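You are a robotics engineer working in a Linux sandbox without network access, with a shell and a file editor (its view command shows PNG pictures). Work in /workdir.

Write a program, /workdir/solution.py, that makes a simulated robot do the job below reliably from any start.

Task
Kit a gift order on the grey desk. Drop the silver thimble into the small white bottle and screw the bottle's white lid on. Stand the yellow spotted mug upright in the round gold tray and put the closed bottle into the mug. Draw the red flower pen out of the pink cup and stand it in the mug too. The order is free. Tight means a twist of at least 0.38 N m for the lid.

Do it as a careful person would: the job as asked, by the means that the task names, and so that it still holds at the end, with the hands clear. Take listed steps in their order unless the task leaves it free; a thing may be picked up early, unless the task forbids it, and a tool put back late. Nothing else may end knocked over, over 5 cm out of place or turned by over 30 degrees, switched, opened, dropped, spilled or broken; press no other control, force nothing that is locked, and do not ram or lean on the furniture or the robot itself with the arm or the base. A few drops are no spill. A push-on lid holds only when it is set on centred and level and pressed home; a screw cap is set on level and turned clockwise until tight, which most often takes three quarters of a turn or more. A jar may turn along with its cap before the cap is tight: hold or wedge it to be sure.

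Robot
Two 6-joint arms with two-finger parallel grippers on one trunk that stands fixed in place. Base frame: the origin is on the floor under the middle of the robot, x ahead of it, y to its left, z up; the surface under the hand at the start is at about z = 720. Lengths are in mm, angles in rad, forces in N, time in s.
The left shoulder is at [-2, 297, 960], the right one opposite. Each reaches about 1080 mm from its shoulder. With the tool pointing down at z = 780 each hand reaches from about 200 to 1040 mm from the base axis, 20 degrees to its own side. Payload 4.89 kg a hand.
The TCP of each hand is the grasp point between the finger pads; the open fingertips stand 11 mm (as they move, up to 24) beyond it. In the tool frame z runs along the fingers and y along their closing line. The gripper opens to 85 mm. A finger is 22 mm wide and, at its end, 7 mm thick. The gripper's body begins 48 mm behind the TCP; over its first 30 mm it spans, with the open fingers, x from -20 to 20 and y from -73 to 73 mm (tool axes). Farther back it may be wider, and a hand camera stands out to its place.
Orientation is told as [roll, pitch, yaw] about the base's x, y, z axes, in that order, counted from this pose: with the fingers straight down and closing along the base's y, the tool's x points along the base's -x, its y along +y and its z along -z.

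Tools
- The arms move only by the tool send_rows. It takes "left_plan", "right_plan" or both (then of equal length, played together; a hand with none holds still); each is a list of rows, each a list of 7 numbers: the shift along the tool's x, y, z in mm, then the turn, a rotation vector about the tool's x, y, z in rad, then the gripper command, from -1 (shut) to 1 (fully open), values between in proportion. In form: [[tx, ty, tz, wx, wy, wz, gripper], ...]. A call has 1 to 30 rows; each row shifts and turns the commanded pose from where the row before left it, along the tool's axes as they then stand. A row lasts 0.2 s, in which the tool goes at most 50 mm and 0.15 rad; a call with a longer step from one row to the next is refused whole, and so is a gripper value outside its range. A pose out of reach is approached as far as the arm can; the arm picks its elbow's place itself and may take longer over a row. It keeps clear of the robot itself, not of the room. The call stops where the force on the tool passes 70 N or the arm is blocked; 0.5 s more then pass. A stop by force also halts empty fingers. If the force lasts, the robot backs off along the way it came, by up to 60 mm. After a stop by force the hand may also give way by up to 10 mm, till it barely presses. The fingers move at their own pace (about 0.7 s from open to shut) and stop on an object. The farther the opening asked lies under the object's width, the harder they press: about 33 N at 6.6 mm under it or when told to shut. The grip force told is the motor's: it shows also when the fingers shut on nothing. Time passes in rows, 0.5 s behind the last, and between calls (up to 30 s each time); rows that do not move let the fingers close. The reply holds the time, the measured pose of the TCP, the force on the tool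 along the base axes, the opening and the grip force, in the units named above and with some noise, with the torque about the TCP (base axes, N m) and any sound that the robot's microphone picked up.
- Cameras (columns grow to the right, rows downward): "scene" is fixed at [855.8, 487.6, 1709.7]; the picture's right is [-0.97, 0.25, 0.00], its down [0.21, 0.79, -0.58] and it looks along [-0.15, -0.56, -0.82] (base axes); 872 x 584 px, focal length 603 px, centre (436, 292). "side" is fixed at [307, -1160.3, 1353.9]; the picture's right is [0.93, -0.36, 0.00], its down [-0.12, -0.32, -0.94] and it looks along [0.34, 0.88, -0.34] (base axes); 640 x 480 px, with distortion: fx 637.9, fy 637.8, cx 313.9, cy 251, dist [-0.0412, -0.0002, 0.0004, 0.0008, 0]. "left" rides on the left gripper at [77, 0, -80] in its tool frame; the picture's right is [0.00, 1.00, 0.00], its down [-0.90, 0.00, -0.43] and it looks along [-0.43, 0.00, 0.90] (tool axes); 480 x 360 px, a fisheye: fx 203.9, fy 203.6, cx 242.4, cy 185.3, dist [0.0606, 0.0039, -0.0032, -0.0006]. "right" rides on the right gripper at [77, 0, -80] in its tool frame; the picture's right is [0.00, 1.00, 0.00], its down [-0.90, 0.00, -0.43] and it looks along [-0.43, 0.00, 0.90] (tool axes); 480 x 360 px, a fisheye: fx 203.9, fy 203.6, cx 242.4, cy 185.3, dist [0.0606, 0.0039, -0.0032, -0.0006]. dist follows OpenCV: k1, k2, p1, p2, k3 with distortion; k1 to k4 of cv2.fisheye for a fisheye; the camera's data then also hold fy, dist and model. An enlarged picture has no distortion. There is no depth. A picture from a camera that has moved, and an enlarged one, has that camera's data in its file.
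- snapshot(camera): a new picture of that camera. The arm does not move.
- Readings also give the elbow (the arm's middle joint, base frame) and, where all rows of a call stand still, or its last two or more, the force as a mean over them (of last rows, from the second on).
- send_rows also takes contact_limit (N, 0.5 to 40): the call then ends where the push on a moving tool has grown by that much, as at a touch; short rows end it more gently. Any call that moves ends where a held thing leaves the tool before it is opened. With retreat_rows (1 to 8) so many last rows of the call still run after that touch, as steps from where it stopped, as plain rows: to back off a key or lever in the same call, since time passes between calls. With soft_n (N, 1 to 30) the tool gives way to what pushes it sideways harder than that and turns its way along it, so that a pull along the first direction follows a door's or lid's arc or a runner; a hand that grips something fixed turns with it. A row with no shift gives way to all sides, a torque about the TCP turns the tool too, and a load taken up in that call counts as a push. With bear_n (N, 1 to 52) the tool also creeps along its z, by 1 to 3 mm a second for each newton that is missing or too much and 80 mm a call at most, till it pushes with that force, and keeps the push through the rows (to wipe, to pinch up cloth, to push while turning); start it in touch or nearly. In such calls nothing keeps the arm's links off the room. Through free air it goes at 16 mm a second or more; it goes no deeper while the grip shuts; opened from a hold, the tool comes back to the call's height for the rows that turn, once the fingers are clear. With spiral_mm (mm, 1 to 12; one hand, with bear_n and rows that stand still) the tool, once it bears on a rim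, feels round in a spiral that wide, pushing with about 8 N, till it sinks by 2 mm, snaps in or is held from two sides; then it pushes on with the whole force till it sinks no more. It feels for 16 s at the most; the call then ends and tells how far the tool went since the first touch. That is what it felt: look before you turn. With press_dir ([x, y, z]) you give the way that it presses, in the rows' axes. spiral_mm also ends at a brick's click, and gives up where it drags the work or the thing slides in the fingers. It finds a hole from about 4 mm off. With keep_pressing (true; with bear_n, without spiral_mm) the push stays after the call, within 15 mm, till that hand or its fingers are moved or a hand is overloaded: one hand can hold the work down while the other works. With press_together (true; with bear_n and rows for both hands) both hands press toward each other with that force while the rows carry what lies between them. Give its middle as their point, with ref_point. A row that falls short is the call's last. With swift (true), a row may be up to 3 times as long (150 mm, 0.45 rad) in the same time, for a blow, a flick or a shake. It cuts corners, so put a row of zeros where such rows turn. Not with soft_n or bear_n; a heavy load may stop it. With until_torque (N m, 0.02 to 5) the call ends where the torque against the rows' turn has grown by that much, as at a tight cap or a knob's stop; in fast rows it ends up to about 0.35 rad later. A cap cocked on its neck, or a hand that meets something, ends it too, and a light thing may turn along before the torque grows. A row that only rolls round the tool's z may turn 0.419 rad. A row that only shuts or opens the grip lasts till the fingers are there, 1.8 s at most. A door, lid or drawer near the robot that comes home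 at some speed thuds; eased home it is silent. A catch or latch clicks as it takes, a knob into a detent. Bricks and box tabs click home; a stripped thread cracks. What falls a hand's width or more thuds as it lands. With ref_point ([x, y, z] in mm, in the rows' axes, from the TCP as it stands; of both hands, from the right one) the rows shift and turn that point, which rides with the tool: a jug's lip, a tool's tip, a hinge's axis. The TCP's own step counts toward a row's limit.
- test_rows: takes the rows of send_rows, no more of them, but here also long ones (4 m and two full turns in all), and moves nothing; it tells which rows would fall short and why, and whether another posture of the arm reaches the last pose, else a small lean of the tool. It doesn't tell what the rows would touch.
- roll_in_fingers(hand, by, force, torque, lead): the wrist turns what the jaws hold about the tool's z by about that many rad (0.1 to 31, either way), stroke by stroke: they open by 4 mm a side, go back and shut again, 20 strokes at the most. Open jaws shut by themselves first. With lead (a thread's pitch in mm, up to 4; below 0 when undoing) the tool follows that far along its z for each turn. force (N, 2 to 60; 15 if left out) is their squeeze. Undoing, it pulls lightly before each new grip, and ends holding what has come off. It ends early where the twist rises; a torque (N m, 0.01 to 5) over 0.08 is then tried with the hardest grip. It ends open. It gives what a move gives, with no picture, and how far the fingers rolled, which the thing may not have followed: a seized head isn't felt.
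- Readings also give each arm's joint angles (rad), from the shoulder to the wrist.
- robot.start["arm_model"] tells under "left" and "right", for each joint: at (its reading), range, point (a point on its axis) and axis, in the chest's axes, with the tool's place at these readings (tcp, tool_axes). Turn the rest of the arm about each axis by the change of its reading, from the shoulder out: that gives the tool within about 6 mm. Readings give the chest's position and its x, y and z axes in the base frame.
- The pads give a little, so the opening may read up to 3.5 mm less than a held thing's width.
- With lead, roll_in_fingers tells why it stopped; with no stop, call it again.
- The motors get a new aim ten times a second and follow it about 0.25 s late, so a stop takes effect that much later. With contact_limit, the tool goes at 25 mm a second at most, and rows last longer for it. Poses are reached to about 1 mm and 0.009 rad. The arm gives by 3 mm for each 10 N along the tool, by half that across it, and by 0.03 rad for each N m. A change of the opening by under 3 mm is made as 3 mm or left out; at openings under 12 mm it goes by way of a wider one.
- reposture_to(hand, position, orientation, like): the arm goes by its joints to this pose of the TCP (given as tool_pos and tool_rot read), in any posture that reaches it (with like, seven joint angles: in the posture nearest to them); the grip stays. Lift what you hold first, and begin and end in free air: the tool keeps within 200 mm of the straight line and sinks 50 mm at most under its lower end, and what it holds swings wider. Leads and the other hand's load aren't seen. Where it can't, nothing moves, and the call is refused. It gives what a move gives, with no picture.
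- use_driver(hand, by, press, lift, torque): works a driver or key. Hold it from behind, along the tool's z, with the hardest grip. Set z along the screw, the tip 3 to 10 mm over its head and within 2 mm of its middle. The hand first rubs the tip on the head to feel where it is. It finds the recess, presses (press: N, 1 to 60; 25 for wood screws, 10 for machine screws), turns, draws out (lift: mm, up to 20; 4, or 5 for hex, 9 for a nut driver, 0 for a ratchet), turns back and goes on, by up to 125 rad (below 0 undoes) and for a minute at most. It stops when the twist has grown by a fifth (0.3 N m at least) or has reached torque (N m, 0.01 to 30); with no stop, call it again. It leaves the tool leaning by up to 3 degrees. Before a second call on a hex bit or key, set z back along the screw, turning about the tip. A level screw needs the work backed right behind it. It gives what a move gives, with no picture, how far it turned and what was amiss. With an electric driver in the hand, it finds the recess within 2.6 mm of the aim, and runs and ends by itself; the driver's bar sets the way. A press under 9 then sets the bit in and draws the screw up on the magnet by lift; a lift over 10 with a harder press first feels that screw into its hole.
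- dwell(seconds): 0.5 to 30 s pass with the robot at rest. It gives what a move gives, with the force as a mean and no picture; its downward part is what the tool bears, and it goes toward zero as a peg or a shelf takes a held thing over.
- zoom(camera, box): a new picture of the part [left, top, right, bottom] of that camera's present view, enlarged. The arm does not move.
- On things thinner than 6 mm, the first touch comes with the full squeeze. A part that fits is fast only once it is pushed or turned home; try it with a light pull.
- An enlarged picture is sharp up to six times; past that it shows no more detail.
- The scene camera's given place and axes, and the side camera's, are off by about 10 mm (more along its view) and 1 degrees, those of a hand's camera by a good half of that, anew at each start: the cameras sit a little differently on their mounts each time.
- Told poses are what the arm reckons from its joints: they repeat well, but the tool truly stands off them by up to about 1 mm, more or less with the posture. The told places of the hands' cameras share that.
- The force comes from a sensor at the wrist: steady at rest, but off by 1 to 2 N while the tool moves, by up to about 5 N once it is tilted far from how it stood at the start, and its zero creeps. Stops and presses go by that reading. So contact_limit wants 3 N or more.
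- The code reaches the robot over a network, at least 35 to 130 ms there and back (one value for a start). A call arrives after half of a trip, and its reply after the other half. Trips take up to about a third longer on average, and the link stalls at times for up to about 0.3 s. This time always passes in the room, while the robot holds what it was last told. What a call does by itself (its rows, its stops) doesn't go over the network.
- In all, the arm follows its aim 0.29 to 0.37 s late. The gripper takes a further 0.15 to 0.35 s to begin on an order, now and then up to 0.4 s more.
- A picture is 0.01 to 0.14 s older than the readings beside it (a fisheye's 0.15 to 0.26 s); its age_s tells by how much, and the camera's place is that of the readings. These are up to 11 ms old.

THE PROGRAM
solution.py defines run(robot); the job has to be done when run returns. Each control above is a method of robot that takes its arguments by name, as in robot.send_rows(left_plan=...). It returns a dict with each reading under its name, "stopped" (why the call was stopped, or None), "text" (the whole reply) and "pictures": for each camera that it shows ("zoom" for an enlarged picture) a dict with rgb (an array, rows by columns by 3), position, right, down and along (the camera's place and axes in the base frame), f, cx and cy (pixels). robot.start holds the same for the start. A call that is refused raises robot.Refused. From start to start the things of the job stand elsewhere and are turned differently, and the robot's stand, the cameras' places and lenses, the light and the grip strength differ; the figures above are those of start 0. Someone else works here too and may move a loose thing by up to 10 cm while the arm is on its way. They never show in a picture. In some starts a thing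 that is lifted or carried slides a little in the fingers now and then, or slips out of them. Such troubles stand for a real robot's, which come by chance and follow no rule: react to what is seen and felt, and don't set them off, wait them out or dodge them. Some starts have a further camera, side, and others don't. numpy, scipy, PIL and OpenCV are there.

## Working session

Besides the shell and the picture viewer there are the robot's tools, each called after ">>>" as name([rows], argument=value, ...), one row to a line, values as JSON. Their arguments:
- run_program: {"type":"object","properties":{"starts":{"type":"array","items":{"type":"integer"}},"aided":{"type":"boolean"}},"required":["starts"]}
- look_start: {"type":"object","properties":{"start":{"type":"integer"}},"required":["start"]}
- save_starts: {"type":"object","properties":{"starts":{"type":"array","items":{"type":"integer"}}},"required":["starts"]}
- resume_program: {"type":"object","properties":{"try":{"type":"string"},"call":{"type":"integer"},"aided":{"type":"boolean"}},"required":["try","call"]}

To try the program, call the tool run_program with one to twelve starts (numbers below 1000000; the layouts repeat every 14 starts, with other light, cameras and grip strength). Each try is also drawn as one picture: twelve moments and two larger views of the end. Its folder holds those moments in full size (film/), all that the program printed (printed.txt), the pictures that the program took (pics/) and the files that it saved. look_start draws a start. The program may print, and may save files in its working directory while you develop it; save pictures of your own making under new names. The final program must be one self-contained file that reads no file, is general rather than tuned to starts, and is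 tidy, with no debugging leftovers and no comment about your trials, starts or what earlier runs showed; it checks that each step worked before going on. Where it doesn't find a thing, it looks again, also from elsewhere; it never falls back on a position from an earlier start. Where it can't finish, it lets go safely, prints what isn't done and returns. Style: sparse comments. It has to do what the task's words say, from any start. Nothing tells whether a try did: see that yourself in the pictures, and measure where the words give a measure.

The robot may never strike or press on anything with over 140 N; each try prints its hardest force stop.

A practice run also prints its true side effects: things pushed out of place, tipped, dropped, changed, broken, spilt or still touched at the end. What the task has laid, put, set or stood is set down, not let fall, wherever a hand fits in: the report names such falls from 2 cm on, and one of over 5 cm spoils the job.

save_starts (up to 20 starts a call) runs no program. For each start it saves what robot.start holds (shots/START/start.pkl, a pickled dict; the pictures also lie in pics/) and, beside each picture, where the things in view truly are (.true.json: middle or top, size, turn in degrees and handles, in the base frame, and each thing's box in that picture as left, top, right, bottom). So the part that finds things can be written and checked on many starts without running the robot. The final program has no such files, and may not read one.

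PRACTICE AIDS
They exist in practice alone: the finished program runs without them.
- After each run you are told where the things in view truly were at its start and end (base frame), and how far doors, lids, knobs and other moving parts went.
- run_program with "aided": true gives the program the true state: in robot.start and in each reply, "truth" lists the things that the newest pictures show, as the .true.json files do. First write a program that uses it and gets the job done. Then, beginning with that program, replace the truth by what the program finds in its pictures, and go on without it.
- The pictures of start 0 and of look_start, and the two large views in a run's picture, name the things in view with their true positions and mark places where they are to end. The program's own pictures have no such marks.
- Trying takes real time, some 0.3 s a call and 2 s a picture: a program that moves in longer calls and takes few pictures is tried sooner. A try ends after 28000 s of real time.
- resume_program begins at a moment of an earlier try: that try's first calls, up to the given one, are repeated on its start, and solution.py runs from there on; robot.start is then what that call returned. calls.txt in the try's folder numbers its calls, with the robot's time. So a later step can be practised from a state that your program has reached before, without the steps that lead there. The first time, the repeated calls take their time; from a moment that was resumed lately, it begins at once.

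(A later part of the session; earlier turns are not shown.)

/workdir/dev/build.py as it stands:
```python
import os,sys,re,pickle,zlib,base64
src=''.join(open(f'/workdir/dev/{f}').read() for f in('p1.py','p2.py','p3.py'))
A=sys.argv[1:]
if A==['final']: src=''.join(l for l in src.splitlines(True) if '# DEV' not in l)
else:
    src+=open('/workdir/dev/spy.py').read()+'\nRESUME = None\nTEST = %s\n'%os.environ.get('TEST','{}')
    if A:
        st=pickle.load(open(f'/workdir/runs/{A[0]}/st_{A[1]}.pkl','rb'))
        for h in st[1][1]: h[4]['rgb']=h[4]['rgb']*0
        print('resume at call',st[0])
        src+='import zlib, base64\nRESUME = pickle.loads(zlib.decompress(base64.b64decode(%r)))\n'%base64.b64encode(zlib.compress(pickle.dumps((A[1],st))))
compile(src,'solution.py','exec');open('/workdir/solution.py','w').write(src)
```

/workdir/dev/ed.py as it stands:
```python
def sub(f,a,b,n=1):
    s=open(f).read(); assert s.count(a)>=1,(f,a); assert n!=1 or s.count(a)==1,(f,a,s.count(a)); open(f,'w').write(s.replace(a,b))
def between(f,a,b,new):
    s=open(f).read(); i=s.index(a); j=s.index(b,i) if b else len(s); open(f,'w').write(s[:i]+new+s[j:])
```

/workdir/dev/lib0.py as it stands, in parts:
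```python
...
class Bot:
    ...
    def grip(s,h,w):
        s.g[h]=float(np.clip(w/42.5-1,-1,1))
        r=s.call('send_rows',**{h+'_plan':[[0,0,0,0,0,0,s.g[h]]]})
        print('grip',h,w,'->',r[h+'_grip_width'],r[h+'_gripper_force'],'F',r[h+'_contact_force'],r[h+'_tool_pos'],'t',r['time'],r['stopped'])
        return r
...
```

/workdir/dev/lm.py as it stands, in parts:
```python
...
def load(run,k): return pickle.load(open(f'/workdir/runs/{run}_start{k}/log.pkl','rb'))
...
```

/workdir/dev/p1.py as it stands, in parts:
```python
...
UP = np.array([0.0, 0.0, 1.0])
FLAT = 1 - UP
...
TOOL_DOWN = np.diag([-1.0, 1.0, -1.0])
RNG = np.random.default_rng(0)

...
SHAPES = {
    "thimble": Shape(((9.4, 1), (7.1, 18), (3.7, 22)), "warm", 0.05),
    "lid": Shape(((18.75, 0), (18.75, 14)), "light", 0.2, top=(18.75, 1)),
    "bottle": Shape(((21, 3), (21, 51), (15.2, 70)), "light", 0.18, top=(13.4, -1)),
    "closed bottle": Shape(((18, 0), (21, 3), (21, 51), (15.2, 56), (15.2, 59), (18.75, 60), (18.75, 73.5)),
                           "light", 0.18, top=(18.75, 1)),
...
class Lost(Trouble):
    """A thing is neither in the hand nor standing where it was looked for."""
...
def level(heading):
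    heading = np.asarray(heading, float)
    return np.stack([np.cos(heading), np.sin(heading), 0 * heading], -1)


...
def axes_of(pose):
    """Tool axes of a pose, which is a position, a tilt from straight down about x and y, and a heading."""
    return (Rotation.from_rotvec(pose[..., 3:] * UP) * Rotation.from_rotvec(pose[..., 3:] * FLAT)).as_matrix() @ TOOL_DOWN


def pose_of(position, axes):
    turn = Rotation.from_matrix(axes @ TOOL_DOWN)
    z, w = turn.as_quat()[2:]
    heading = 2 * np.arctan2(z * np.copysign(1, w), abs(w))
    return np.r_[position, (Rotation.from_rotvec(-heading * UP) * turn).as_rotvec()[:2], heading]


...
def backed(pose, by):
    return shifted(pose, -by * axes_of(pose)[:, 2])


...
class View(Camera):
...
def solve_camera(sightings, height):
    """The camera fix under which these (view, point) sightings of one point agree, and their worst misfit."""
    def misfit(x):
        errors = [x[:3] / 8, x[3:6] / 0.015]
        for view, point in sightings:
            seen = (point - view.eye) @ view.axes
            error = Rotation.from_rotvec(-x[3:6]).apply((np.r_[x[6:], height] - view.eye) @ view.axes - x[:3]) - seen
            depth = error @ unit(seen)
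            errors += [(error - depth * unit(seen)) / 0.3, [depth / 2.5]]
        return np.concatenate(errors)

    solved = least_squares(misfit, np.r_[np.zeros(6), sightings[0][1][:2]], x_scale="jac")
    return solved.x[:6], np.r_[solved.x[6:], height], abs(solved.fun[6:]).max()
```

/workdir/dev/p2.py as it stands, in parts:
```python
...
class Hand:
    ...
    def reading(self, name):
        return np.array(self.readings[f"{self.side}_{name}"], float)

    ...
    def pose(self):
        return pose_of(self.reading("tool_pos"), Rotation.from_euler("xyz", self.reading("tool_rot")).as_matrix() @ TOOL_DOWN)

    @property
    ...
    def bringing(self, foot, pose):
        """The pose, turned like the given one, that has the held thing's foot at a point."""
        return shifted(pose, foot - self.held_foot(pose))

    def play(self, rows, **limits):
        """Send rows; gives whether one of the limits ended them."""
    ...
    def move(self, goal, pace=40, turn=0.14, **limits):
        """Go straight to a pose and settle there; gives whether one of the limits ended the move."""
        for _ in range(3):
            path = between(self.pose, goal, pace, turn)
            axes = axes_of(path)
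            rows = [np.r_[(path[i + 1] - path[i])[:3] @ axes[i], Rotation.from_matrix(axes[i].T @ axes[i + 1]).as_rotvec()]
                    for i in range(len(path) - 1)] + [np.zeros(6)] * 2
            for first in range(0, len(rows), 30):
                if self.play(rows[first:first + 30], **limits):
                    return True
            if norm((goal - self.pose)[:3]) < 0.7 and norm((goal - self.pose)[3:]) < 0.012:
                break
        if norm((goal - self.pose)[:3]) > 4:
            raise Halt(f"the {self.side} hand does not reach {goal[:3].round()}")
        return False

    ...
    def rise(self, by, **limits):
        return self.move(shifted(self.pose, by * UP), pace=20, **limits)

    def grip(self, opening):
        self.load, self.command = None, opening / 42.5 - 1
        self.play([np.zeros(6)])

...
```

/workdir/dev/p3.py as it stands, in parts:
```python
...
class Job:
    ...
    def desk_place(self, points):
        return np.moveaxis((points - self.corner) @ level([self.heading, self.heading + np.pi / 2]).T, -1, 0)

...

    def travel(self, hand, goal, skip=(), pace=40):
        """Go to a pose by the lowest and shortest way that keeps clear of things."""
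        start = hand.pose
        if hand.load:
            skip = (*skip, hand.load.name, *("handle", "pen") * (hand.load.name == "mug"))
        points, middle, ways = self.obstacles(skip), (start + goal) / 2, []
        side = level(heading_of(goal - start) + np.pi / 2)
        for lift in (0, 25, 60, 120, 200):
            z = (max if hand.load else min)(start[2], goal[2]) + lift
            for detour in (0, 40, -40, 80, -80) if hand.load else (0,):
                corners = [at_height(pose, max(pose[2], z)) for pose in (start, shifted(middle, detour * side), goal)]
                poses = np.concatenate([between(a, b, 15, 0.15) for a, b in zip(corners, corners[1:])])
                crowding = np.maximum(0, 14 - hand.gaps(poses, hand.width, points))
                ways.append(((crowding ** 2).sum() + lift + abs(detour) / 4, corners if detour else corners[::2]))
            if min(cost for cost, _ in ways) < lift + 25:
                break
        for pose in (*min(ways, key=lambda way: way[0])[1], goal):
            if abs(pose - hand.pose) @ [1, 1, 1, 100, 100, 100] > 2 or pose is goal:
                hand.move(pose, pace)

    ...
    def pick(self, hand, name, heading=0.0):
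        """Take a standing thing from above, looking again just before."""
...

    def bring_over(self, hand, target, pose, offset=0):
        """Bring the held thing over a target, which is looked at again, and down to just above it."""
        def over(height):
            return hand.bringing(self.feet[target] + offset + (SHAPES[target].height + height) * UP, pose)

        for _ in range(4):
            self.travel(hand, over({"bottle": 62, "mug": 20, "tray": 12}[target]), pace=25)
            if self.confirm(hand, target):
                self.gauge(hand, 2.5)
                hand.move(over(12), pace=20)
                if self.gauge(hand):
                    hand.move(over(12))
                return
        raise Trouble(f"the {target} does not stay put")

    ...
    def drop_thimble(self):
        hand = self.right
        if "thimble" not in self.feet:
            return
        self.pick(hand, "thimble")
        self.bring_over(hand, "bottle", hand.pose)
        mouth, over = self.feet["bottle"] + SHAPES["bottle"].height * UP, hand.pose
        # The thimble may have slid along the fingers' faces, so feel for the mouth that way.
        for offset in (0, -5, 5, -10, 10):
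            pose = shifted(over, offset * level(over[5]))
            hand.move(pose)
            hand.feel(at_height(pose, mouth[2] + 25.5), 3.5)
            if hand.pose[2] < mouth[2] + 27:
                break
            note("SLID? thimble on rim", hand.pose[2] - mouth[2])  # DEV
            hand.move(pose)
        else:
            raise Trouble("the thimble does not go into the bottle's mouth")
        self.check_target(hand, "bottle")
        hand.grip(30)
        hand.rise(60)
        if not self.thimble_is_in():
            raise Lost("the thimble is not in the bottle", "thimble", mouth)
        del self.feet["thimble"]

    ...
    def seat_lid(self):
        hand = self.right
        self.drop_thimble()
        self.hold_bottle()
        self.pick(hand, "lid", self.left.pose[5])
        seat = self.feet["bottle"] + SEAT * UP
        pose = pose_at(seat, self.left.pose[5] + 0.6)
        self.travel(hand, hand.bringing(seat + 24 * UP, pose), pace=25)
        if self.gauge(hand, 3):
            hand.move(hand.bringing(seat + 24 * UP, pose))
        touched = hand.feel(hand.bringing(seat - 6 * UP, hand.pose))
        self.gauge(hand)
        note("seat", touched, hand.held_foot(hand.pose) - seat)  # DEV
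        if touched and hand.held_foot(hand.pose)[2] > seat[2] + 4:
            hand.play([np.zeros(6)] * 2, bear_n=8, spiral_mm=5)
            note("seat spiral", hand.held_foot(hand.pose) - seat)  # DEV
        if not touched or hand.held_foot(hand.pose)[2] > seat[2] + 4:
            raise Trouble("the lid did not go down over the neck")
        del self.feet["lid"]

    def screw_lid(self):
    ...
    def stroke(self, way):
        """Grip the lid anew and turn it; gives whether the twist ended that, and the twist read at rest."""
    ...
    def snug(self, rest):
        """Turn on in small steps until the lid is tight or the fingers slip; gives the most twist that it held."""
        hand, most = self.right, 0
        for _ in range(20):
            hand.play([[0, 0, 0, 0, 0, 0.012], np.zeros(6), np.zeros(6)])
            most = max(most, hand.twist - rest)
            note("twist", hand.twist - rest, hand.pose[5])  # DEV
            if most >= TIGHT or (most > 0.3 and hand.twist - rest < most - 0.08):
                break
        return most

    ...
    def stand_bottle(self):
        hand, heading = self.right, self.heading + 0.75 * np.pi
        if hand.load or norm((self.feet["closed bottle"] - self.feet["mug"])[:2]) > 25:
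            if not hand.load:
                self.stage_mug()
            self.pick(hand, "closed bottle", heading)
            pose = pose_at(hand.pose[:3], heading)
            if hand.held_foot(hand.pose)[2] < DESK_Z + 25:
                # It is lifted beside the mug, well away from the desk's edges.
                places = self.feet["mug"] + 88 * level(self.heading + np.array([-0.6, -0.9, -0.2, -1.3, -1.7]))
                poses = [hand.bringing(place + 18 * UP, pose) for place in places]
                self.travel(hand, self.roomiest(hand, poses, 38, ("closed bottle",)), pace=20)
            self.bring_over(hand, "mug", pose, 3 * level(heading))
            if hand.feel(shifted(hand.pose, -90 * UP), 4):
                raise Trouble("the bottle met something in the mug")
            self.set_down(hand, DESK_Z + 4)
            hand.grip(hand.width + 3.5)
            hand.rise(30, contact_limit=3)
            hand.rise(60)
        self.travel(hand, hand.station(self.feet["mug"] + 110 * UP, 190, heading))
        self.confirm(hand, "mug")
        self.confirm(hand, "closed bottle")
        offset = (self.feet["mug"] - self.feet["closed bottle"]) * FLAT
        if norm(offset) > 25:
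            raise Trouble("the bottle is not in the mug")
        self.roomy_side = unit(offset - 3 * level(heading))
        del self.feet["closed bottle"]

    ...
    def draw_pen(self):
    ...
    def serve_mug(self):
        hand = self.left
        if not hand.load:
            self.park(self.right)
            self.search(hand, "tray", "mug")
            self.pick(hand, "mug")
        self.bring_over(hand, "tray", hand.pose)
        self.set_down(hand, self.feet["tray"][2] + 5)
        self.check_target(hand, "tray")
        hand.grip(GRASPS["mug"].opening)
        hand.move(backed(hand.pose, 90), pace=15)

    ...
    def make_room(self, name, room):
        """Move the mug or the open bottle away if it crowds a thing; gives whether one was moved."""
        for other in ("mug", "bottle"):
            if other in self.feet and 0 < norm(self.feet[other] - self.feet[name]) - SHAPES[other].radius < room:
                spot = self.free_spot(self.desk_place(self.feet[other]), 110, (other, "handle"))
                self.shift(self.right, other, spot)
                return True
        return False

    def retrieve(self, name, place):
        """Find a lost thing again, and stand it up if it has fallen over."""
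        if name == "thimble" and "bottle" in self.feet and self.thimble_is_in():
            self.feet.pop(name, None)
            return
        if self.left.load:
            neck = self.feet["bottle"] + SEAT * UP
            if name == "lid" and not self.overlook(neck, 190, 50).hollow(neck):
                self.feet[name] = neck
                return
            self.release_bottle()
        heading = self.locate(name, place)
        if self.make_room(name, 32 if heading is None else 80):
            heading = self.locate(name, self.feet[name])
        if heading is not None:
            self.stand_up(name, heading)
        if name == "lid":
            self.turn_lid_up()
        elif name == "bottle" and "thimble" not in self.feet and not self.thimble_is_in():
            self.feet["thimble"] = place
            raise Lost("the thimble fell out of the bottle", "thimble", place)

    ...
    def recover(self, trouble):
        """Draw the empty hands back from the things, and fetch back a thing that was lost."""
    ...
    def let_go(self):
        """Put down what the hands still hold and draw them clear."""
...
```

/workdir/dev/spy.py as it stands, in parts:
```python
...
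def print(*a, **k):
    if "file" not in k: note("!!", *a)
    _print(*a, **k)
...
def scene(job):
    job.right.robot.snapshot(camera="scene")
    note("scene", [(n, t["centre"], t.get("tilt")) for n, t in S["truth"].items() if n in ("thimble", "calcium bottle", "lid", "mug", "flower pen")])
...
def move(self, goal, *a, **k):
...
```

```bash
cd /workdir/dev && cat /workdir/runs/030_start26/log.txt | cut -c1-170 | sed -n 8,40p; TEST=$(python3 -c "print(repr({'exec':open('t1.txt').read()}))") python3 build.py 024_start28 stand_bottle
```

```text
345 t619    err pen [-2.1 -0.5 0.4] tilt 98 z (735.00 795.00)
345 t619 room [-15.3 -18.1 11.0]
353 t634 take pen 8.70 36.10
356 t640 STEP stand_pen
368 t661    moved flower pen (814.00 -370.00 765.00) (679.00 -88.00 967.00) 0
368 t661 gauge pen [-0.39 -0.01 -1.00] [-0.01 0.01 1.00] 0.70
368 t661    err pen [-0.4 -0.7 -2.8] tilt 0 z (872.00 1063.00)
369 t661 sight left mug [664.2 -63.6 740.0] (([-0.3 -1.2 0.0] 1.00))
369 t661    err mug [0.3 -1.1] tilt 0 z (740.00 850.00)
376 t670    moved flower pen (679.00 -88.00 967.00) (698.00 -90.00 967.00) 11
376 t670 gauge pen [0.33 0.00 0.98] [0.18 0.01 0.98] 0.63
376 t670    err pen [-0.4 -0.1 -2.0] tilt 11 z (870.00 1064.00)
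377 t670 sight left mug [664.0 -64.8 740.0] (([0.24 -0.14 0.00] 1.00))
377 t670    err mug [0.5 -1.2] tilt 0 z (740.00 850.00)
380 t680 stop right stopped in row 30 (right hand): the force on the tool changed by as much as was asked; the [668.1 -89.8 877.2 -0.01 -1.12 0.00] 8.40
380 t680 pen down [1.0 -0.1 -1.1]
381 t680    moved flower pen (698.00 -90.00 967.00) (675.00 -90.00 839.00) 11
381 t680 sight left mug [664.2 -64.9 740.0] (([-0.37 -0.69 0.00] 0.61))
381 t680    err mug [0.1 -1.9] tilt 0 z (740.00 850.00)
385 t685    moved flower pen (675.00 -90.00 839.00) (682.00 -84.00 833.00) 24
392 t698 sight right mug [664.2 -64.9 740.0] (([-0.24 0.61 0.00] 0.96))
392 t698    err mug [0.27 -0.62] tilt 0 z (740.00 850.00)
392 t698 handle 316.00
393 t698 pen mug [-18.5 -21.0 5.0] [0.38 0.01 0.92] 0.54
393 t698    err pen [-1.5 -0.4 -2.9] tilt 24 z (739.00 927.00)
393 t698 STEP serve_mug
403 t715 search tray (([900.9 108.8 742.0] 1.00) ([813.5 237.1 742.0] 0.08))
404 t715 sight left tray [900.9 108.8 742.0] (([-0.37 0.62 0.00] 1.00))
404 t715    err tray [0.56 -0.62] tilt 0 z (742.00 761.00)
404 t715 search mug (([871.2 115.9 740.0] 0.53) ([871.9 100.1 740.0] 0.49))
405 t715 sight left mug [871.2 115.9 740.0] (([-2.2 -0.6 0.0] 0.50))
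406 t715 sight left mug [871.9 100.1 740.0] (([-2.6 1.3 0.0] 0.42))
411 t722 search mug (([664.0 -64.1 740.0] 0.90) ([806.2 60.5 740.0] 0.42) ([703.0 -241.7 740.0] 0.31))
resume at call 217
```

>>> resume_program(try="024_start28", call=217, aided=true)

```text
start 28: the program ran to its end; ended at 390 s after 21 calls; force stops 0; side effects: none; picture: runs/031_start28/film.png
truly, at the start (base frame, mm): thimble middle [581.0, -145.0, 751.0], turned -90.0 degrees; calcium bottle middle [673.0, -156.0, 775.0], turned 147.0 degrees; mug middle [931.0, -223.0, 795.0], turned -45.0 degrees; coin dish middle [988.0, 181.0, 752.0], turned 110.0 degrees; flower pen middle [909.0, -423.0, 830.0], turned -22.0 degrees; scanner lid middle [612.0, -601.0, 880.0], turned to -0.0 degrees (shut 0.0, open 65.0); printer ink door middle [491.0, -533.0, 813.0], turned to -0.0 degrees (shut 0.0, open 85.0); ink cartridge middle [523.0, -565.0, 804.0], turned -135.0 degrees; printer middle [583.0, -625.0, 854.0], turned -135.0 degrees; printer power key middle [409.0, -694.0, 872.0], slid to -0.0 (shut 0.0, open 2.0); printer copy key middle [434.0, -719.0, 872.0], slid to -0.0 (shut 0.0, open 2.0); printer scan key middle [459.0, -744.0, 872.0], slid to -0.0 (shut 0.0, open 2.0); memo pad middle [802.0, -307.0, 758.0], turned -33.0 degrees; memo pad middle [799.0, -304.0, 746.0], turned -45.0 degrees; pen cup middle [938.0, -428.0, 795.0], turned -45.0 degrees
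truly, at the end (base frame, mm): thimble middle [734.0, -130.0, 751.0], turned -97.0 degrees; calcium bottle middle [731.0, -127.0, 760.0], turned 76.0 degrees; mug middle [716.0, -36.0, 795.0], turned -35.0 degrees; coin dish middle [988.0, 181.0, 752.0], turned 110.0 degrees; flower pen middle [909.0, -423.0, 830.0], turned -22.0 degrees; lid middle [762.0, -135.0, 759.0], turned 78.0 degrees; memo pad middle [802.0, -307.0, 758.0], turned -33.0 degrees; memo pad middle [799.0, -304.0, 746.0], turned -45.0 degrees; monitor power key middle [1080.0, -81.0, 758.0], slid to -0.0 (shut 0.0, open 2.0); small pail middle [1032.0, -311.0, 817.0], turned -75.0 degrees; keyboard middle [955.0, 92.0, 644.0], turned -135.0 degrees; pen cup middle [938.0, -428.0, 795.0], turned -45.0 degrees; keyboard space key middle [945.0, 144.0, 651.0], slid to -0.0 (shut 0.0, open 2.0); glue stick middle [735.0, -224.0, 452.0], turned -45.0 degrees; top desk drawer middle [775.0, -193.0, 442.0], slid to 0.0 (shut 0.0, open 336.0); sticky notes middle [805.0, -181.0, 409.0], turned -135.0 degrees
truly, parts that move: scanner lid turns from 0 (shut) to 65 (open) degrees: -0 at the start, -0 to -0 on the way, -0 at the end; printer ink door turns from 0 (shut) to 85 (open) degrees: -0 at the start, -0 to -0 on the way, -0 at the end; printer power key slides from 0 (shut) to 2 (open) mm: -0 at the start, -0 to -0 on the way, -0 at the end; printer copy key slides from 0 (shut) to 2 (open) mm: -0 at the start, -0 to -0 on the way, -0 at the end; printer scan key slides from 0 (shut) to 2 (open) mm: -0 at the start, -0 to -0 on the way, -0 at the end; keyboard space key slides from 0 (shut) to 2 (open) mm: -0 at the start, -0 to -0 on the way, -0 at the end; monitor power key slides from 0 (shut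) to 2 (open) mm: -0 at the start, -0 to -0 on the way, -0 at the end; top desk drawer slides from 0 (shut) to 336 (open) mm: 0 at the start, 0 to 0 on the way, 0 at the end
TEST FAILED the right hand does not reach [ 775.0 -119.0  854.0]
```

```bash
cd /workdir/dev && tail -4 /workdir/runs/031_start28/calls.txt; tail -8 /workdir/runs/031_start28/log.txt | cut -c1-250; cat > t2.txt <<'EOF'
h = job.right
h.grip(60)
h.move(backed(h.pose, 50))
scene(job)
job.recover(Lost("x", "closed bottle", np.array([735, -120, 740.])))
EOF
TEST=$(python3 -c "print(repr({'exec':open('t2.txt').read()}))") python3 build.py 024_start28 stand_bottle
```

```text
235 387.6 s send_rows
236 388.6 s send_rows
237 389.6 s send_rows
238 389.7 s snapshot
227 t372 take closed bottle 37.20 41.40
237 t390 !! TEST FAILED the right hand does not reach [ 775.0 -119.0  854.0]
238 t390    moved thimble (625.00 -134.00 755.00) (734.00 -130.00 751.00) 99
238 t390    moved calcium bottle (626.00 -139.00 775.00) (731.00 -127.00 760.00) 92
238 t390    moved mug (711.00 -41.00 795.00) (716.00 -36.00 795.00) 0
238 t390    moved lid (626.00 -139.00 807.00) (762.00 -135.00 759.00) 92
238 t390 scene ((thimble (734.00 -130.00 751.00) 99) (calcium bottle (731.00 -127.00 760.00) 92) (mug (716.00 -36.00 795.00) 0) (flower pen (909.00 -423.00 830.00) 29) (lid (762.00 -135.00 759.00) 92))
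238 t390 END
resume at call 217
```

>>> resume_program(try="031_start28", call=237, aided=true)

```text
start 28: the program ran to its end; ended at 394 s after 5 calls; force stops 0; side effects: none; picture: runs/032_start28/film.png
truly, at the start (base frame, mm): thimble middle [581.0, -145.0, 751.0], turned -90.0 degrees; calcium bottle middle [673.0, -156.0, 775.0], turned 147.0 degrees; mug middle [931.0, -223.0, 795.0], turned -45.0 degrees; coin dish middle [988.0, 181.0, 752.0], turned 110.0 degrees; flower pen middle [909.0, -423.0, 830.0], turned -22.0 degrees; scanner lid middle [612.0, -601.0, 880.0], turned to -0.0 degrees (shut 0.0, open 65.0); printer ink door middle [491.0, -533.0, 813.0], turned to -0.0 degrees (shut 0.0, open 85.0); ink cartridge middle [523.0, -565.0, 804.0], turned -135.0 degrees; printer middle [583.0, -625.0, 854.0], turned -135.0 degrees; printer power key middle [409.0, -694.0, 872.0], slid to -0.0 (shut 0.0, open 2.0); printer copy key middle [434.0, -719.0, 872.0], slid to -0.0 (shut 0.0, open 2.0); printer scan key middle [459.0, -744.0, 872.0], slid to -0.0 (shut 0.0, open 2.0); memo pad middle [802.0, -307.0, 758.0], turned -33.0 degrees; memo pad middle [799.0, -304.0, 746.0], turned -45.0 degrees; pen cup middle [938.0, -428.0, 795.0], turned -45.0 degrees
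truly, at the end (base frame, mm): calcium bottle middle [731.0, -127.0, 760.0], turned 76.0 degrees; mug middle [716.0, -36.0, 795.0], turned -35.0 degrees; coin dish middle [988.0, 181.0, 752.0], turned 110.0 degrees; flower pen middle [909.0, -423.0, 830.0], turned -22.0 degrees; lid middle [762.0, -135.0, 759.0], turned 78.0 degrees; memo pad middle [802.0, -307.0, 758.0], turned -33.0 degrees; memo pad middle [799.0, -304.0, 746.0], turned -45.0 degrees; monitor power key middle [1080.0, -81.0, 758.0], slid to -0.0 (shut 0.0, open 2.0); small pail middle [1032.0, -311.0, 817.0], turned -75.0 degrees; pen cup middle [938.0, -428.0, 795.0], turned -45.0 degrees; keyboard middle [955.0, 92.0, 644.0], turned -135.0 degrees; keyboard space key middle [945.0, 144.0, 651.0], slid to -0.0 (shut 0.0, open 2.0); glue stick middle [735.0, -224.0, 452.0], turned -45.0 degrees; top desk drawer middle [775.0, -193.0, 442.0], slid to 0.0 (shut 0.0, open 336.0); monitor middle [1160.0, -45.0, 947.0], turned -123.0 degrees; sticky notes middle [805.0, -181.0, 409.0], turned -135.0 degrees
truly, parts that move: scanner lid turns from 0 (shut) to 65 (open) degrees: -0 at the start, -0 to -0 on the way, -0 at the end; printer ink door turns from 0 (shut) to 85 (open) degrees: -0 at the start, -0 to -0 on the way, -0 at the end; printer power key slides from 0 (shut) to 2 (open) mm: -0 at the start, -0 to -0 on the way, -0 at the end; printer copy key slides from 0 (shut) to 2 (open) mm: -0 at the start, -0 to -0 on the way, -0 at the end; printer scan key slides from 0 (shut) to 2 (open) mm: -0 at the start, -0 to -0 on the way, -0 at the end; keyboard space key slides from 0 (shut) to 2 (open) mm: -0 at the start, -0 to -0 on the way, -0 at the end; monitor power key slides from 0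 (shut) to 2 (open) mm: -0 at the start, -0 to -0 on the way, -0 at the end; top desk drawer slides from 0 (shut) to 336 (open) mm: 0 at the start, 0 to 0 on the way, 0 at the end
TEST FAILED the right hand does not reach [ 786.0 -123.0  869.0]
```

```bash
cd /workdir/dev && cat /workdir/runs/032_start28/log.txt | cut -c1-170 | grep -v "moved thimble\|moved lid" | sed -n 1,70p
```

```text
221 t394 !! TEST FAILED the right hand does not reach [ 786.0 -123.0  869.0]
222 t394 scene ((calcium bottle (731.00 -127.00 760.00) 92) (mug (716.00 -36.00 795.00) 0) (flower pen (909.00 -423.00 830.00) 29) (lid (762.00 -135.00 759.00) 92))
222 t394 END
```

```bash
cd /workdir/dev && sed -i 's/h.move(backed(h.pose, 50))/h.move(pose_at(h.pose[:3] + [-10, -20, 90], h.pose[5]), pace=10)/' t2.txt && TEST=$(python3 -c "print(repr({'exec':open('t2.txt').read()}))") python3 build.py 024_start28 stand_bottle
```

```text
resume at call 217
```

>>> resume_program(try="031_start28", call=237, aided=true)

```text
start 28: the program ran to its end; ended at 744 s after 223 calls; force stops 0; side effects: none; picture: runs/033_start28/film.png
truly, at the start (base frame, mm): thimble middle [581.0, -145.0, 751.0], turned -90.0 degrees; calcium bottle middle [673.0, -156.0, 775.0], turned 147.0 degrees; mug middle [931.0, -223.0, 795.0], turned -45.0 degrees; coin dish middle [988.0, 181.0, 752.0], turned 110.0 degrees; flower pen middle [909.0, -423.0, 830.0], turned -22.0 degrees; scanner lid middle [612.0, -601.0, 880.0], turned to -0.0 degrees (shut 0.0, open 65.0); printer ink door middle [491.0, -533.0, 813.0], turned to -0.0 degrees (shut 0.0, open 85.0); ink cartridge middle [523.0, -565.0, 804.0], turned -135.0 degrees; printer middle [583.0, -625.0, 854.0], turned -135.0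 degrees; printer power key middle [409.0, -694.0, 872.0], slid to -0.0 (shut 0.0, open 2.0); printer copy key middle [434.0, -719.0, 872.0], slid to -0.0 (shut 0.0, open 2.0); printer scan key middle [459.0, -744.0, 872.0], slid to -0.0 (shut 0.0, open 2.0); memo pad middle [802.0, -307.0, 758.0], turned -33.0 degrees; memo pad middle [799.0, -304.0, 746.0], turned -45.0 degrees; pen cup middle [938.0, -428.0, 795.0], turned -45.0 degrees
truly, at the end (base frame, mm): calcium bottle middle [987.0, 187.0, 785.0], turned 66.0 degrees; mug middle [996.0, 170.0, 801.0], turned -47.0 degrees; coin dish middle [988.0, 181.0, 752.0], turned 110.0 degrees; flower pen middle [1003.0, 164.0, 838.0], turned 56.0 degrees; printer ink door middle [491.0, -533.0, 813.0], turned to -0.0 degrees (shut 0.0, open 85.0); scanner lid middle [612.0, -601.0, 880.0], turned to -0.0 degrees (shut 0.0, open 65.0); ink cartridge middle [523.0, -565.0, 804.0], turned -135.0 degrees; printer power key middle [409.0, -694.0, 872.0], slid to -0.0 (shut 0.0, open 2.0); printer copy key middle [434.0, -719.0, 872.0], slid to -0.0 (shut 0.0, open 2.0); printer middle [583.0, -625.0, 854.0], turned -135.0 degrees; printer scan key middle [459.0, -744.0, 872.0], slid to -0.0 (shut 0.0, open 2.0)
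truly, parts that move: scanner lid turns from 0 (shut) to 65 (open) degrees: -0 at the start, -0 to -0 on the way, -0 at the end; printer ink door turns from 0 (shut) to 85 (open) degrees: -0 at the start, -0 to -0 on the way, -0 at the end; printer power key slides from 0 (shut) to 2 (open) mm: -0 at the start, -0 to -0 on the way, -0 at the end; printer copy key slides from 0 (shut) to 2 (open) mm: -0 at the start, -0 to -0 on the way, -0 at the end; printer scan key slides from 0 (shut) to 2 (open) mm: -0 at the start, -0 to -0 on the way, -0 at the end; monitor power key slides from 0 (shut) to 2 (open) mm: -0 at the start, -0 to -0 on the way, -0 at the end; keyboard space key slides from 0 (shut) to 2 (open) mm: -0 at the start, -0 to -0 on the way, -0 at the end; top desk drawer slides from 0 (shut) to 336 (open) mm: 0 at the start, 0 to 0 on the way, 0 at the end
The gift order is kitted.
```

```bash
cd /workdir/dev && cat /workdir/runs/033_start28/log.txt | cut -c1-170 | grep -v "moved thimble\|moved lid" | sed -n 1,70p
```

```text
222 t396 scene ((calcium bottle (731.00 -127.00 760.00) 92) (mug (716.00 -36.00 795.00) 0) (flower pen (909.00 -423.00 830.00) 29) (lid (762.00 -135.00 759.00) 92))
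226 t402 hints closed bottle (([719.1 -124.6 740.0] 0.61) ([649.3 -15.8 740.0] 0.38) ([733.0 -129.1 740.0] 1.00))
233 t411    moved mug (716.00 -36.00 795.00) (781.00 -48.00 795.00) 0
233 t411 retrieve closed bottle [733.1 -128.4 740.0] 346.00 0.99 [723.8 -123.6 740.0] 0.35
233 t411    err closed bottle [2.1 -1.4] tilt 92 z (731.00 789.00)
234 t414 room [36.6 39.8 31.3 42.70 25.84]
241 t424 sight right mug [699.7 -30.1 740.0] ()
241 t424 LOST mug
247 t434 search mug (([772.5 -39.5 740.0] 0.93) ([772.6 -39.4 740.0] 0.93) ([772.5 -39.4 740.0] 0.93))
248 t434 sight right mug [772.5 -39.5 740.0] (([-1.8 0.6 0.0] 0.94) ([-1.8 0.7 0.0] 0.94))
248 t434    err mug [0.18 -0.96] tilt 0 z (740.00 850.00)
248 t434 handle 316.00
248 t434 room [46.1 43.8 49.4 32.76 52.94]
252 t441 sight right mug [770.7 -38.8 740.0] (([-0.62 -0.10 0.00] 0.89) ([-0.63 -0.07 0.00] 0.89))
252 t441    err mug [-0.4 -1.1] tilt 0 z (740.00 850.00)
252 t441 handle 318.00
252 t441 room [46.5 44.1 49.9 32.75 53.29]
252 t441 room [46.5 44.1 49.9 32.75 53.29]
256 t448 take mug 7.60 42.20
260 t455 stop right stopped in row 7 (right hand): the force on the tool changed by as much as was asked; the  [640.9 -8.0 848.5 -0.04 -0.00 1.57] 7.60
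260 t455 down mug True [678.8 -8.4 0.1]
264 t460    moved mug (782.00 -49.00 795.00) (690.00 -19.00 795.00) 0
264 t460 sight right mug [678.8 -8.4 740.0] (([-0.03 0.65 0.00] 0.89) ([-0.05 0.65 0.00] 0.89))
264 t460    err mug [0.32 0.09] tilt 0 z (740.00 850.00)
264 t460 handle 318.00
270 t469 hints closed bottle (([719.3 -125.6 740.0] 0.60) ([731.0 7.0 740.0] 0.53) ([733.5 -128.7 740.0] 1.00))
274 t475 retrieve closed bottle [732.9 -128.5 740.0] 346.00 0.97 [723.8 -123.8 740.0] 0.35
274 t475    err closed bottle [1.9 -1.5] tilt 92 z (731.00 789.00)
274 t475 room [7.2]
284 t494 take closed bottle 37.20 41.80
288 t501 stop right stopped in row 6 (right hand): the force on the tool changed by as much as was asked; the  [644.3 -178.1 778.1 0.00 -0.00 -0.78] 37.20
288 t501 down closed bottle True [644.3 -178.3 0.3]
297 t516 take closed bottle 37.20 42.00
301 t525 stop right stopped in row 9 (right hand): the force on the tool changed by as much as was asked; the  [599.4 -134.4 768.4 -0.00 -0.79 -0.79] 37.20
301 t525 tipped [0.5 -0.8 1.9 -0.00 -0.00 -0.00]
303 t529 STEP stand_bottle
304 t530 room [70.3 49.0 81.1 40.62 78.19 41.57 62.61 44.10]
309 t540    moved calcium bottle (731.00 -127.00 760.00) (603.00 -138.00 775.00) 0
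309 t540 sight right closed bottle [602.8 -137.5 740.0] (([0.24 -0.70 0.00] 1.00) ([0.20 -0.74 0.00] 1.00))
309 t540    err closed bottle [0.04 -0.22] tilt 0 z (740.00 810.00)
309 t540 room [71.0 49.5 81.4 40.98 78.38 42.03 62.83 44.40]
309 t540 room [71.0 49.5 81.4 40.98 78.38 42.03 62.83 44.40]
314 t548 take closed bottle 37.20 41.80
314 t548 room [25.2 25.5 3.7 22.73 15.49]
325 t564    moved calcium bottle (603.00 -138.00 775.00) (679.00 -5.00 906.00) 0
325 t564 sight right mug [678.8 -7.8 740.0] (([-0.20 0.08 0.00] 0.71) ([-0.19 0.12 0.00] 0.71))
325 t564    err mug [0.11 0.17] tilt 0 z (740.00 850.00)
325 t564 handle 316.00
326 t564 gauge closed bottle (([-0.13 0.20 0.35] 0.92))
326 t564    err closed bottle [-0.16 -0.12] tilt 0 z (870.00 941.00)
328 t566    moved calcium bottle (679.00 -5.00 906.00) (679.00 -5.00 897.00) 0
328 t566 gauge closed bottle (([-0.27 0.63 0.80] 0.92) ([0.09 0.57 0.41] 0.89))
328 t566    err closed bottle [0.54 0.14] tilt 0 z (862.00 933.00)
330 t574 stop right stopped in row 9 (right hand): the force on the tool changed by as much as was asked; the  [679.4 -5.4 833.1 -0.01 0.00 1.57] 37.20
330 t574 down closed bottle True [679.8 -4.6 3.4]
337 t584    moved calcium bottle (679.00 -5.00 897.00) (680.00 -4.00 779.00) 0
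337 t584 sight right mug [678.6 -7.7 740.0] (([0.53 -0.30 0.00] 0.99))
337 t584    err mug [-0.4 -1.1] tilt 0 z (740.00 850.00)
337 t584 handle 316.00
338 t584 sight right closed bottle [679.8 -4.6 744.0] (([-0.30 0.02 0.00] 0.99))
338 t584    err closed bottle [-0.53 -0.54] tilt 0 z (744.00 814.00)
338 t584 STEP stand_pen
349 t604 sight right cup [925.8 -417.8 740.0] (([0.92 0.12 0.00] 0.93) ([0.98 0.13 0.00] 0.93))
349 t604    err cup [0.1 -1.0] tilt 0 z (740.00 850.00)
349 t604 pen cup [20.6 18.9 5.0] [-0.40 -0.26 0.88] 0.44
349 t604    err pen [2.0 0.4 -3.9] tilt 29 z (737.00 922.00)
349 t604 room [91.5 100.2 67.6 110.00 114.35 99.23]
354 t610 sight right cup [926.8 -417.7 740.0] (([0.07 -0.41 0.00] 0.68) ([0.11 -0.40 0.00] 0.68))
354 t610    err cup [0.2 -1.4] tilt 0 z (740.00 850.00)
354 t610 pen cup [20.6 19.0 5.0] [-0.40 -0.26 0.88] 0.37
```

```bash
cd /workdir/dev && cat > e4.py <<'EOF'
from ed import sub, between
f='p3.py'
sub(f,'''self.desk_place(self.feet[other]), 110,''','''self.desk_place(self.feet[other]), 125,''')
sub(f,'''32 if heading is None else 80''','''32 if heading is None else 95''')
sub(f,'''    def travel(self, hand, goal, skip=(), pace=40):
        """Go to a pose by the lowest and shortest way that keeps clear of things."""
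        start = hand.pose
        if hand.load:
            skip = (*skip, hand.load.name, *("handle", "pen") * (hand.load.name == "mug"))
''','''    def travel(self, hand, goal, pace=40):
        """Go to a pose by the lowest and shortest way that keeps clear of things."""
        start, held = hand.pose, hand.load and hand.load.name
        skip = ("mug", "handle", "pen") if held == "mug" else (held,)
''')
sub(f,'''    def bring_over(self, hand, target, pose, offset=0):
        """Bring the held thing over a target, which is looked at again, and down to just above it."""
        def over(height):
            return hand.bringing(self.feet[target] + offset + (SHAPES[target].height + height) * UP, pose)
''','''    def bring_over(self, hand, target, pose, clearance, offset=0):
        """Bring the held thing over a target, look at that again, and go down to just above it."""
        def over(height):
            return hand.bringing(self.feet[target] + offset + (SHAPES[target].height + height) * UP, pose)
''')
sub(f,'''over({"bottle": 62, "mug": 20, "tray": 12}[target])''','over(clearance)')
sub(f,'''self.bring_over(hand, "bottle", hand.pose)''','''self.bring_over(hand, "bottle", hand.pose, 62)''')
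sub(f,'''self.bring_over(hand, "mug", pose, 3 * level(heading))''','''self.bring_over(hand, "mug", pose, 20, offset=3 * level(heading))''')
sub(f,'''self.bring_over(hand, "tray", hand.pose)''','''self.bring_over(hand, "tray", hand.pose, 12)''')
f='p1.py'
sub(f,'''    return (Rotation.from_rotvec(pose[..., 3:] * UP) * Rotation.from_rotvec(pose[..., 3:] * FLAT)).as_matrix() @ TOOL_DOWN
''','''    turn = Rotation.from_rotvec(pose[..., 3:] * UP) * Rotation.from_rotvec(pose[..., 3:] * FLAT)
    return turn.as_matrix() @ TOOL_DOWN
''')
sub(f,'''    """The camera fix under which these (view, point) sightings of one point agree, and their worst misfit."""''','''    """The camera fix under which these (view, point) sightings agree, the point seen, and the worst misfit."""''')
f='p2.py'
sub(f,'''        return pose_of(self.reading("tool_pos"), Rotation.from_euler("xyz", self.reading("tool_rot")).as_matrix() @ TOOL_DOWN)
''','''        turn = Rotation.from_euler("xyz", self.reading("tool_rot"))
        return pose_of(self.reading("tool_pos"), turn.as_matrix() @ TOOL_DOWN)
''')
sub(f,'''            rows = [np.r_[(path[i + 1] - path[i])[:3] @ axes[i], Rotation.from_matrix(axes[i].T @ axes[i + 1]).as_rotvec()]
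                    for i in range(len(path) - 1)] + [np.zeros(6)] * 2
''','''            rows = [np.r_[step @ before, Rotation.from_matrix(before.T @ after).as_rotvec()]
                    for step, before, after in zip(np.diff(path[:, :3], axis=0), axes, axes[1:])] + [STILL] * 2
''')
sub(f,'''        self.play([np.zeros(6)])''','''        self.play([STILL])''')
sub('p3.py','''hand.play([np.zeros(6)] * 2, bear_n=8''','''hand.play([STILL] * 2, bear_n=8''')
sub('p3.py','''[[0, 0, 0, 0, 0, 0.012], np.zeros(6), np.zeros(6)]''','''[[0, 0, 0, 0, 0, 0.012], STILL, STILL]''')
sub('p1.py','RNG = np','STILL = (0.0,) * 6\nRNG = np')
EOF
python3 e4.py; grep -n "self.travel(.*skip" p3.py; python3 build.py final; awk 'length>120{print FILENAME": "FNR": "length}' ../solution.py; wc -l ../solution.py; grep -n "note(\|check(\|scene(\|TEST\|spy\|DEV" ../solution.py
cat > unused.py <<'EOF'
import ast,re
src=open('/workdir/solution.py').read();t=ast.parse(src)
for n in ast.walk(t):
    if isinstance(n,(ast.FunctionDef,ast.ClassDef)) and len(re.findall(r'\b'+n.name+r'\b',src))<2: print('unused',n.name)
    if isinstance(n,ast.FunctionDef):
        st={x.id for x in ast.walk(n) if isinstance(x,ast.Name) and isinstance(x.ctx,ast.Store)}|{a.arg for a in n.args.args}
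        ld={x.id for x in ast.walk(n) if isinstance(x,ast.Name) and isinstance(x.ctx,ast.Load)}
        if st-ld-{'_','self'}: print(n.name,st-ld-{'_','self'})
import builtins,symtable
g={x.id for x in ast.walk(t) if isinstance(x,ast.Name) and isinstance(x.ctx,ast.Store)}|{n.name for n in ast.walk(t) if isinstance(n,(ast.FunctionDef,ast.ClassDef))}|{a.arg for a in ast.walk(t) if isinstance(a,ast.arg)}|{(a.asname or a.name) for a in ast.walk(t) if isinstance(a,ast.alias)}|{h.name for h in ast.walk(t) if isinstance(h,ast.ExceptHandler)}
print('undefined',{x.id for x in ast.walk(t) if isinstance(x,ast.Name)}-g-set(dir(builtins)))
for n in t.body:
    if isinstance(n,ast.Assign):
        for x in ast.walk(n):
            if isinstance(x,ast.Name) and isinstance(x.ctx,ast.Store) and len(re.findall(r'\b'+x.id+r'\b',src))<2: print('unused const',x.id)
EOF
python3 unused.py
```

```text
1328 ../solution.py
unused run
undefined set()
```

```bash
cd /workdir/dev && cat > t3.txt <<'EOF'
job.stroke(1); job.stroke(1)
while job.turned > -0.5:
    job.stroke(-1)
job.turned = 0
scene(job)
job.screw_lid()
scene(job)
h = job.right
job.pick(h, "closed bottle", 1.5)
h.rise(110)
job.let_go()
scene(job)
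job.draw_pen()
job.let_go()
scene(job)
EOF
TEST=$(python3 -c "print(repr({'exec':open('t3.txt').read(),'end':1}))") python3 build.py 024_start28 screw_lid
```

```text
resume at call 167
```

>>> resume_program(try="024_start28", call=167, aided=true)

```text
start 28: the program ran to its end; ended at 485 s after 111 calls; force stops 0; side effects: none; picture: runs/034_start28/film.png
truly, at the start (base frame, mm): thimble middle [581.0, -145.0, 751.0], turned -90.0 degrees; calcium bottle middle [673.0, -156.0, 775.0], turned 147.0 degrees; mug middle [931.0, -223.0, 795.0], turned -45.0 degrees; coin dish middle [988.0, 181.0, 752.0], turned 110.0 degrees; flower pen middle [909.0, -423.0, 830.0], turned -22.0 degrees; scanner lid middle [612.0, -601.0, 880.0], turned to -0.0 degrees (shut 0.0, open 65.0); printer ink door middle [491.0, -533.0, 813.0], turned to -0.0 degrees (shut 0.0, open 85.0); ink cartridge middle [523.0, -565.0, 804.0], turned -135.0 degrees; printer middle [583.0, -625.0, 854.0], turned -135.0 degrees; printer power key middle [409.0, -694.0, 872.0], slid to -0.0 (shut 0.0, open 2.0); printer copy key middle [434.0, -719.0, 872.0], slid to -0.0 (shut 0.0, open 2.0); printer scan key middle [459.0, -744.0, 872.0], slid to -0.0 (shut 0.0, open 2.0); memo pad middle [802.0, -307.0, 758.0], turned -33.0 degrees; memo pad middle [799.0, -304.0, 746.0], turned -45.0 degrees; pen cup middle [938.0, -428.0, 795.0], turned -45.0 degrees
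truly, at the end (base frame, mm): thimble middle [622.0, -75.0, 755.0], turned -90.0 degrees; calcium bottle middle [623.0, -80.0, 775.0], turned 148.0 degrees; mug middle [931.0, -223.0, 795.0], turned -45.0 degrees; coin dish middle [988.0, 181.0, 752.0], turned 110.0 degrees; flower pen middle [699.0, -93.0, 749.0], turned 45.0 degrees; lid middle [623.0, -80.0, 807.0], turned 147.0 degrees; memo pad middle [802.0, -307.0, 758.0], turned -33.0 degrees; memo pad middle [799.0, -304.0, 746.0], turned -45.0 degrees; small pail middle [1032.0, -311.0, 817.0], turned -75.0 degrees; pen cup middle [938.0, -428.0, 795.0], turned -45.0 degrees; monitor power key middle [1080.0, -81.0, 758.0], slid to -0.0 (shut 0.0, open 2.0); keyboard middle [955.0, 92.0, 644.0], turned -135.0 degrees; keyboard space key middle [945.0, 144.0, 651.0], slid to -0.0 (shut 0.0, open 2.0); glue stick middle [735.0, -224.0, 452.0], turned -45.0 degrees; top desk drawer middle [775.0, -193.0, 442.0], slid to 0.0 (shut 0.0, open 336.0); monitor middle [1160.0, -45.0, 947.0], turned -123.0 degrees
truly, parts that move: scanner lid turns from 0 (shut) to 65 (open) degrees: -0 at the start, -0 to -0 on the way, -0 at the end; printer ink door turns from 0 (shut) to 85 (open) degrees: -0 at the start, -0 to -0 on the way, -0 at the end; printer power key slides from 0 (shut) to 2 (open) mm: -0 at the start, -0 to -0 on the way, -0 at the end; printer copy key slides from 0 (shut) to 2 (open) mm: -0 at the start, -0 to -0 on the way, -0 at the end; printer scan key slides from 0 (shut) to 2 (open) mm: -0 at the start, -0 to -0 on the way, -0 at the end; keyboard space key slides from 0 (shut) to 2 (open) mm: -0 at the start, -0 to -0 on the way, -0 at the end; monitor power key slides from 0 (shut) to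 2 (open) mm: -0 at the start, -0 to -0 on the way, -0 at the end; top desk drawer slides from 0 (shut) to 336 (open) mm: 0 at the start, 0 to 0 on the way, 0 at the end
The gift order is kitted.
```

```bash
cd /workdir/dev && cat /workdir/runs/034_start28/log.txt | cut -c1-230 | grep -v "moved thimble" | sed -n 1,70p
```

```text
170 t259 take lid 37.20 41.40
171 t264 stroke 1 False [626.2 -139.1 824.9 0.00 0.00 -1.39] [-0.04 0.07 0.03] 0.00
176 t274 take lid 37.50 41.40
177 t279 stroke 1 False [625.9 -138.7 826.0 0.00 0.00 -1.39] [-0.02 -0.04 0.02] -0.01
182 t286 take lid 37.20 41.60
183 t291 stroke -1 False [626.1 -139.0 826.9 -0.00 -0.01 -0.18] [0.05 -0.08 -0.03] -0.01
186 t297 take lid 37.20 41.70
187 t302 stroke -1 False [625.5 -139.1 826.9 0.00 0.00 -0.19] [0.05 -0.07 -0.03] -0.01
190 t308 take lid 37.50 42.00
191 t313 stroke -1 False [626.1 -138.9 826.2 0.00 -0.00 -0.18] [0.02 0.01 -0.01] -0.01
192 t313 scene ((thimble (625.00 -134.00 755.00) 0) (calcium bottle (626.00 -139.00 775.00) 0) (mug (931.00 -223.00 795.00) 0) (flower pen (909.00 -423.00 830.00) 29) (lid (626.00 -139.00 810.00) 0))
195 t318 take lid 37.50 41.80
196 t322 stroke 1 False [626.0 -138.5 825.6 -0.00 -0.00 -1.38] [0.07 0.04 -0.01] 0.00
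200 t331 take lid 37.20 41.10
201 t335 stroke 1 False [626.1 -138.7 825.3 -0.00 -0.00 -1.38] [0.08 0.04 0.04] 0.00
205 t343 take lid 37.50 41.80
206 t348 stroke 1 False [626.0 -139.1 825.1 0.00 -0.00 -1.38] [0.01 0.04 0.02] -0.01
210 t356 take lid 37.20 42.50
211 t361 stop right stopped in row 20 (right hand): the torque grew by the amount asked; the commanded pose is [626.0 -139.2 825.5 -0.00 -0.00 -1.30] 37.20
211 t361 stroke 1 True [626.0 -139.2 825.5 -0.00 -0.00 -1.30] [0.00 0.05 -0.20] -0.02
212 t362 twist -0.07 -1.30
213 t364 twist 0.07 -1.31
214 t365 twist 0.30 -1.32
215 t366 twist 0.42 -1.33
216 t368 twist 0.46 -1.34
217 t369 twist 0.47 -1.35
225 t383 scene ((thimble (625.00 -134.00 755.00) 0) (calcium bottle (626.00 -139.00 775.00) 0) (mug (931.00 -223.00 795.00) 0) (flower pen (909.00 -423.00 830.00) 29) (lid (626.00 -139.00 807.00) 0))
226 t385 room [149.9 160.4 144.4 167.38 145.97 164.91 145.91 154.54]
230 t393 sight right closed bottle [626.0 -139.2 740.0] (([-0.11 0.19 0.00] 1.00) ([-0.14 0.23 0.00] 1.00))
230 t393    err closed bottle [-0.14 0.01] tilt 0 z (740.00 810.00)
230 t393 room [150.1 160.6 144.6 167.48 146.14 165.10 146.07 154.73]
230 t393 room [150.1 160.6 144.6 167.48 146.14 165.10 146.07 154.73]
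234 t400 take closed bottle 37.50 42.00
243 t419 stop right stopped in row 4 (right hand): the force on the tool changed by as much as was asked; the  [623.3 -80.3 826.2 -0.00 0.00 1.50] 37.50
247 t424    moved calcium bottle (626.00 -139.00 775.00) (623.00 -80.00 775.00) 0
247 t424    moved lid (626.00 -139.00 807.00) (623.00 -80.00 807.00) 0
247 t424 scene ((thimble (622.00 -75.00 755.00) 0) (calcium bottle (623.00 -80.00 775.00) 0) (mug (931.00 -223.00 795.00) 0) (flower pen (909.00 -423.00 830.00) 29) (lid (623.00 -80.00 807.00) 0))
257 t442 sight right cup [925.8 -417.8 740.0] (([1.2 -0.2 0.0] 0.93) ([1.2 -0.2 0.0] 0.93))
257 t442    err cup [0.3 -1.3] tilt 0 z (740.00 850.00)
257 t442 pen cup [20.7 18.9 5.0] [-0.40 -0.26 0.88] 0.44
257 t442    err pen [2.1 -0.0 -4.1] tilt 29 z (737.00 922.00)
257 t442 room [20.9 26.8 21.3 50.97 55.88 51.09]
262 t449 sight right cup [927.0 -418.0 740.0] (([-0.38 -0.21 0.00] 0.64) ([-0.37 -0.31 0.00] 0.64))
262 t449    err cup [-0.0 -1.5] tilt 0 z (740.00 850.00)
262 t449 pen cup [20.8 18.7 5.0] [-0.40 -0.26 0.88] 0.37
262 t449    err pen [2.0 -0.1 -3.9] tilt 29 z (737.00 922.00)
265 t455 take pen 8.40 42.20
274 t480 stop right stopped in row 30 (right hand): the force on the tool changed by as much as was asked; the [733.0 -126.6 766.5 0.00 0.26 -0.79] 8.40
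278 t485    moved flower pen (909.00 -423.00 830.00) (699.00 -93.00 749.00) 87
278 t485 scene ((thimble (622.00 -75.00 755.00) 0) (calcium bottle (623.00 -80.00 775.00) 0) (mug (931.00 -223.00 795.00) 0) (flower pen (699.00 -93.00 749.00) 87) (lid (623.00 -80.00 807.00) 0))
278 t485 !! The gift order is kitted.
278 t485 END
```

```bash
cd /workdir/dev && python3 build.py
```

```text
(no output)
```

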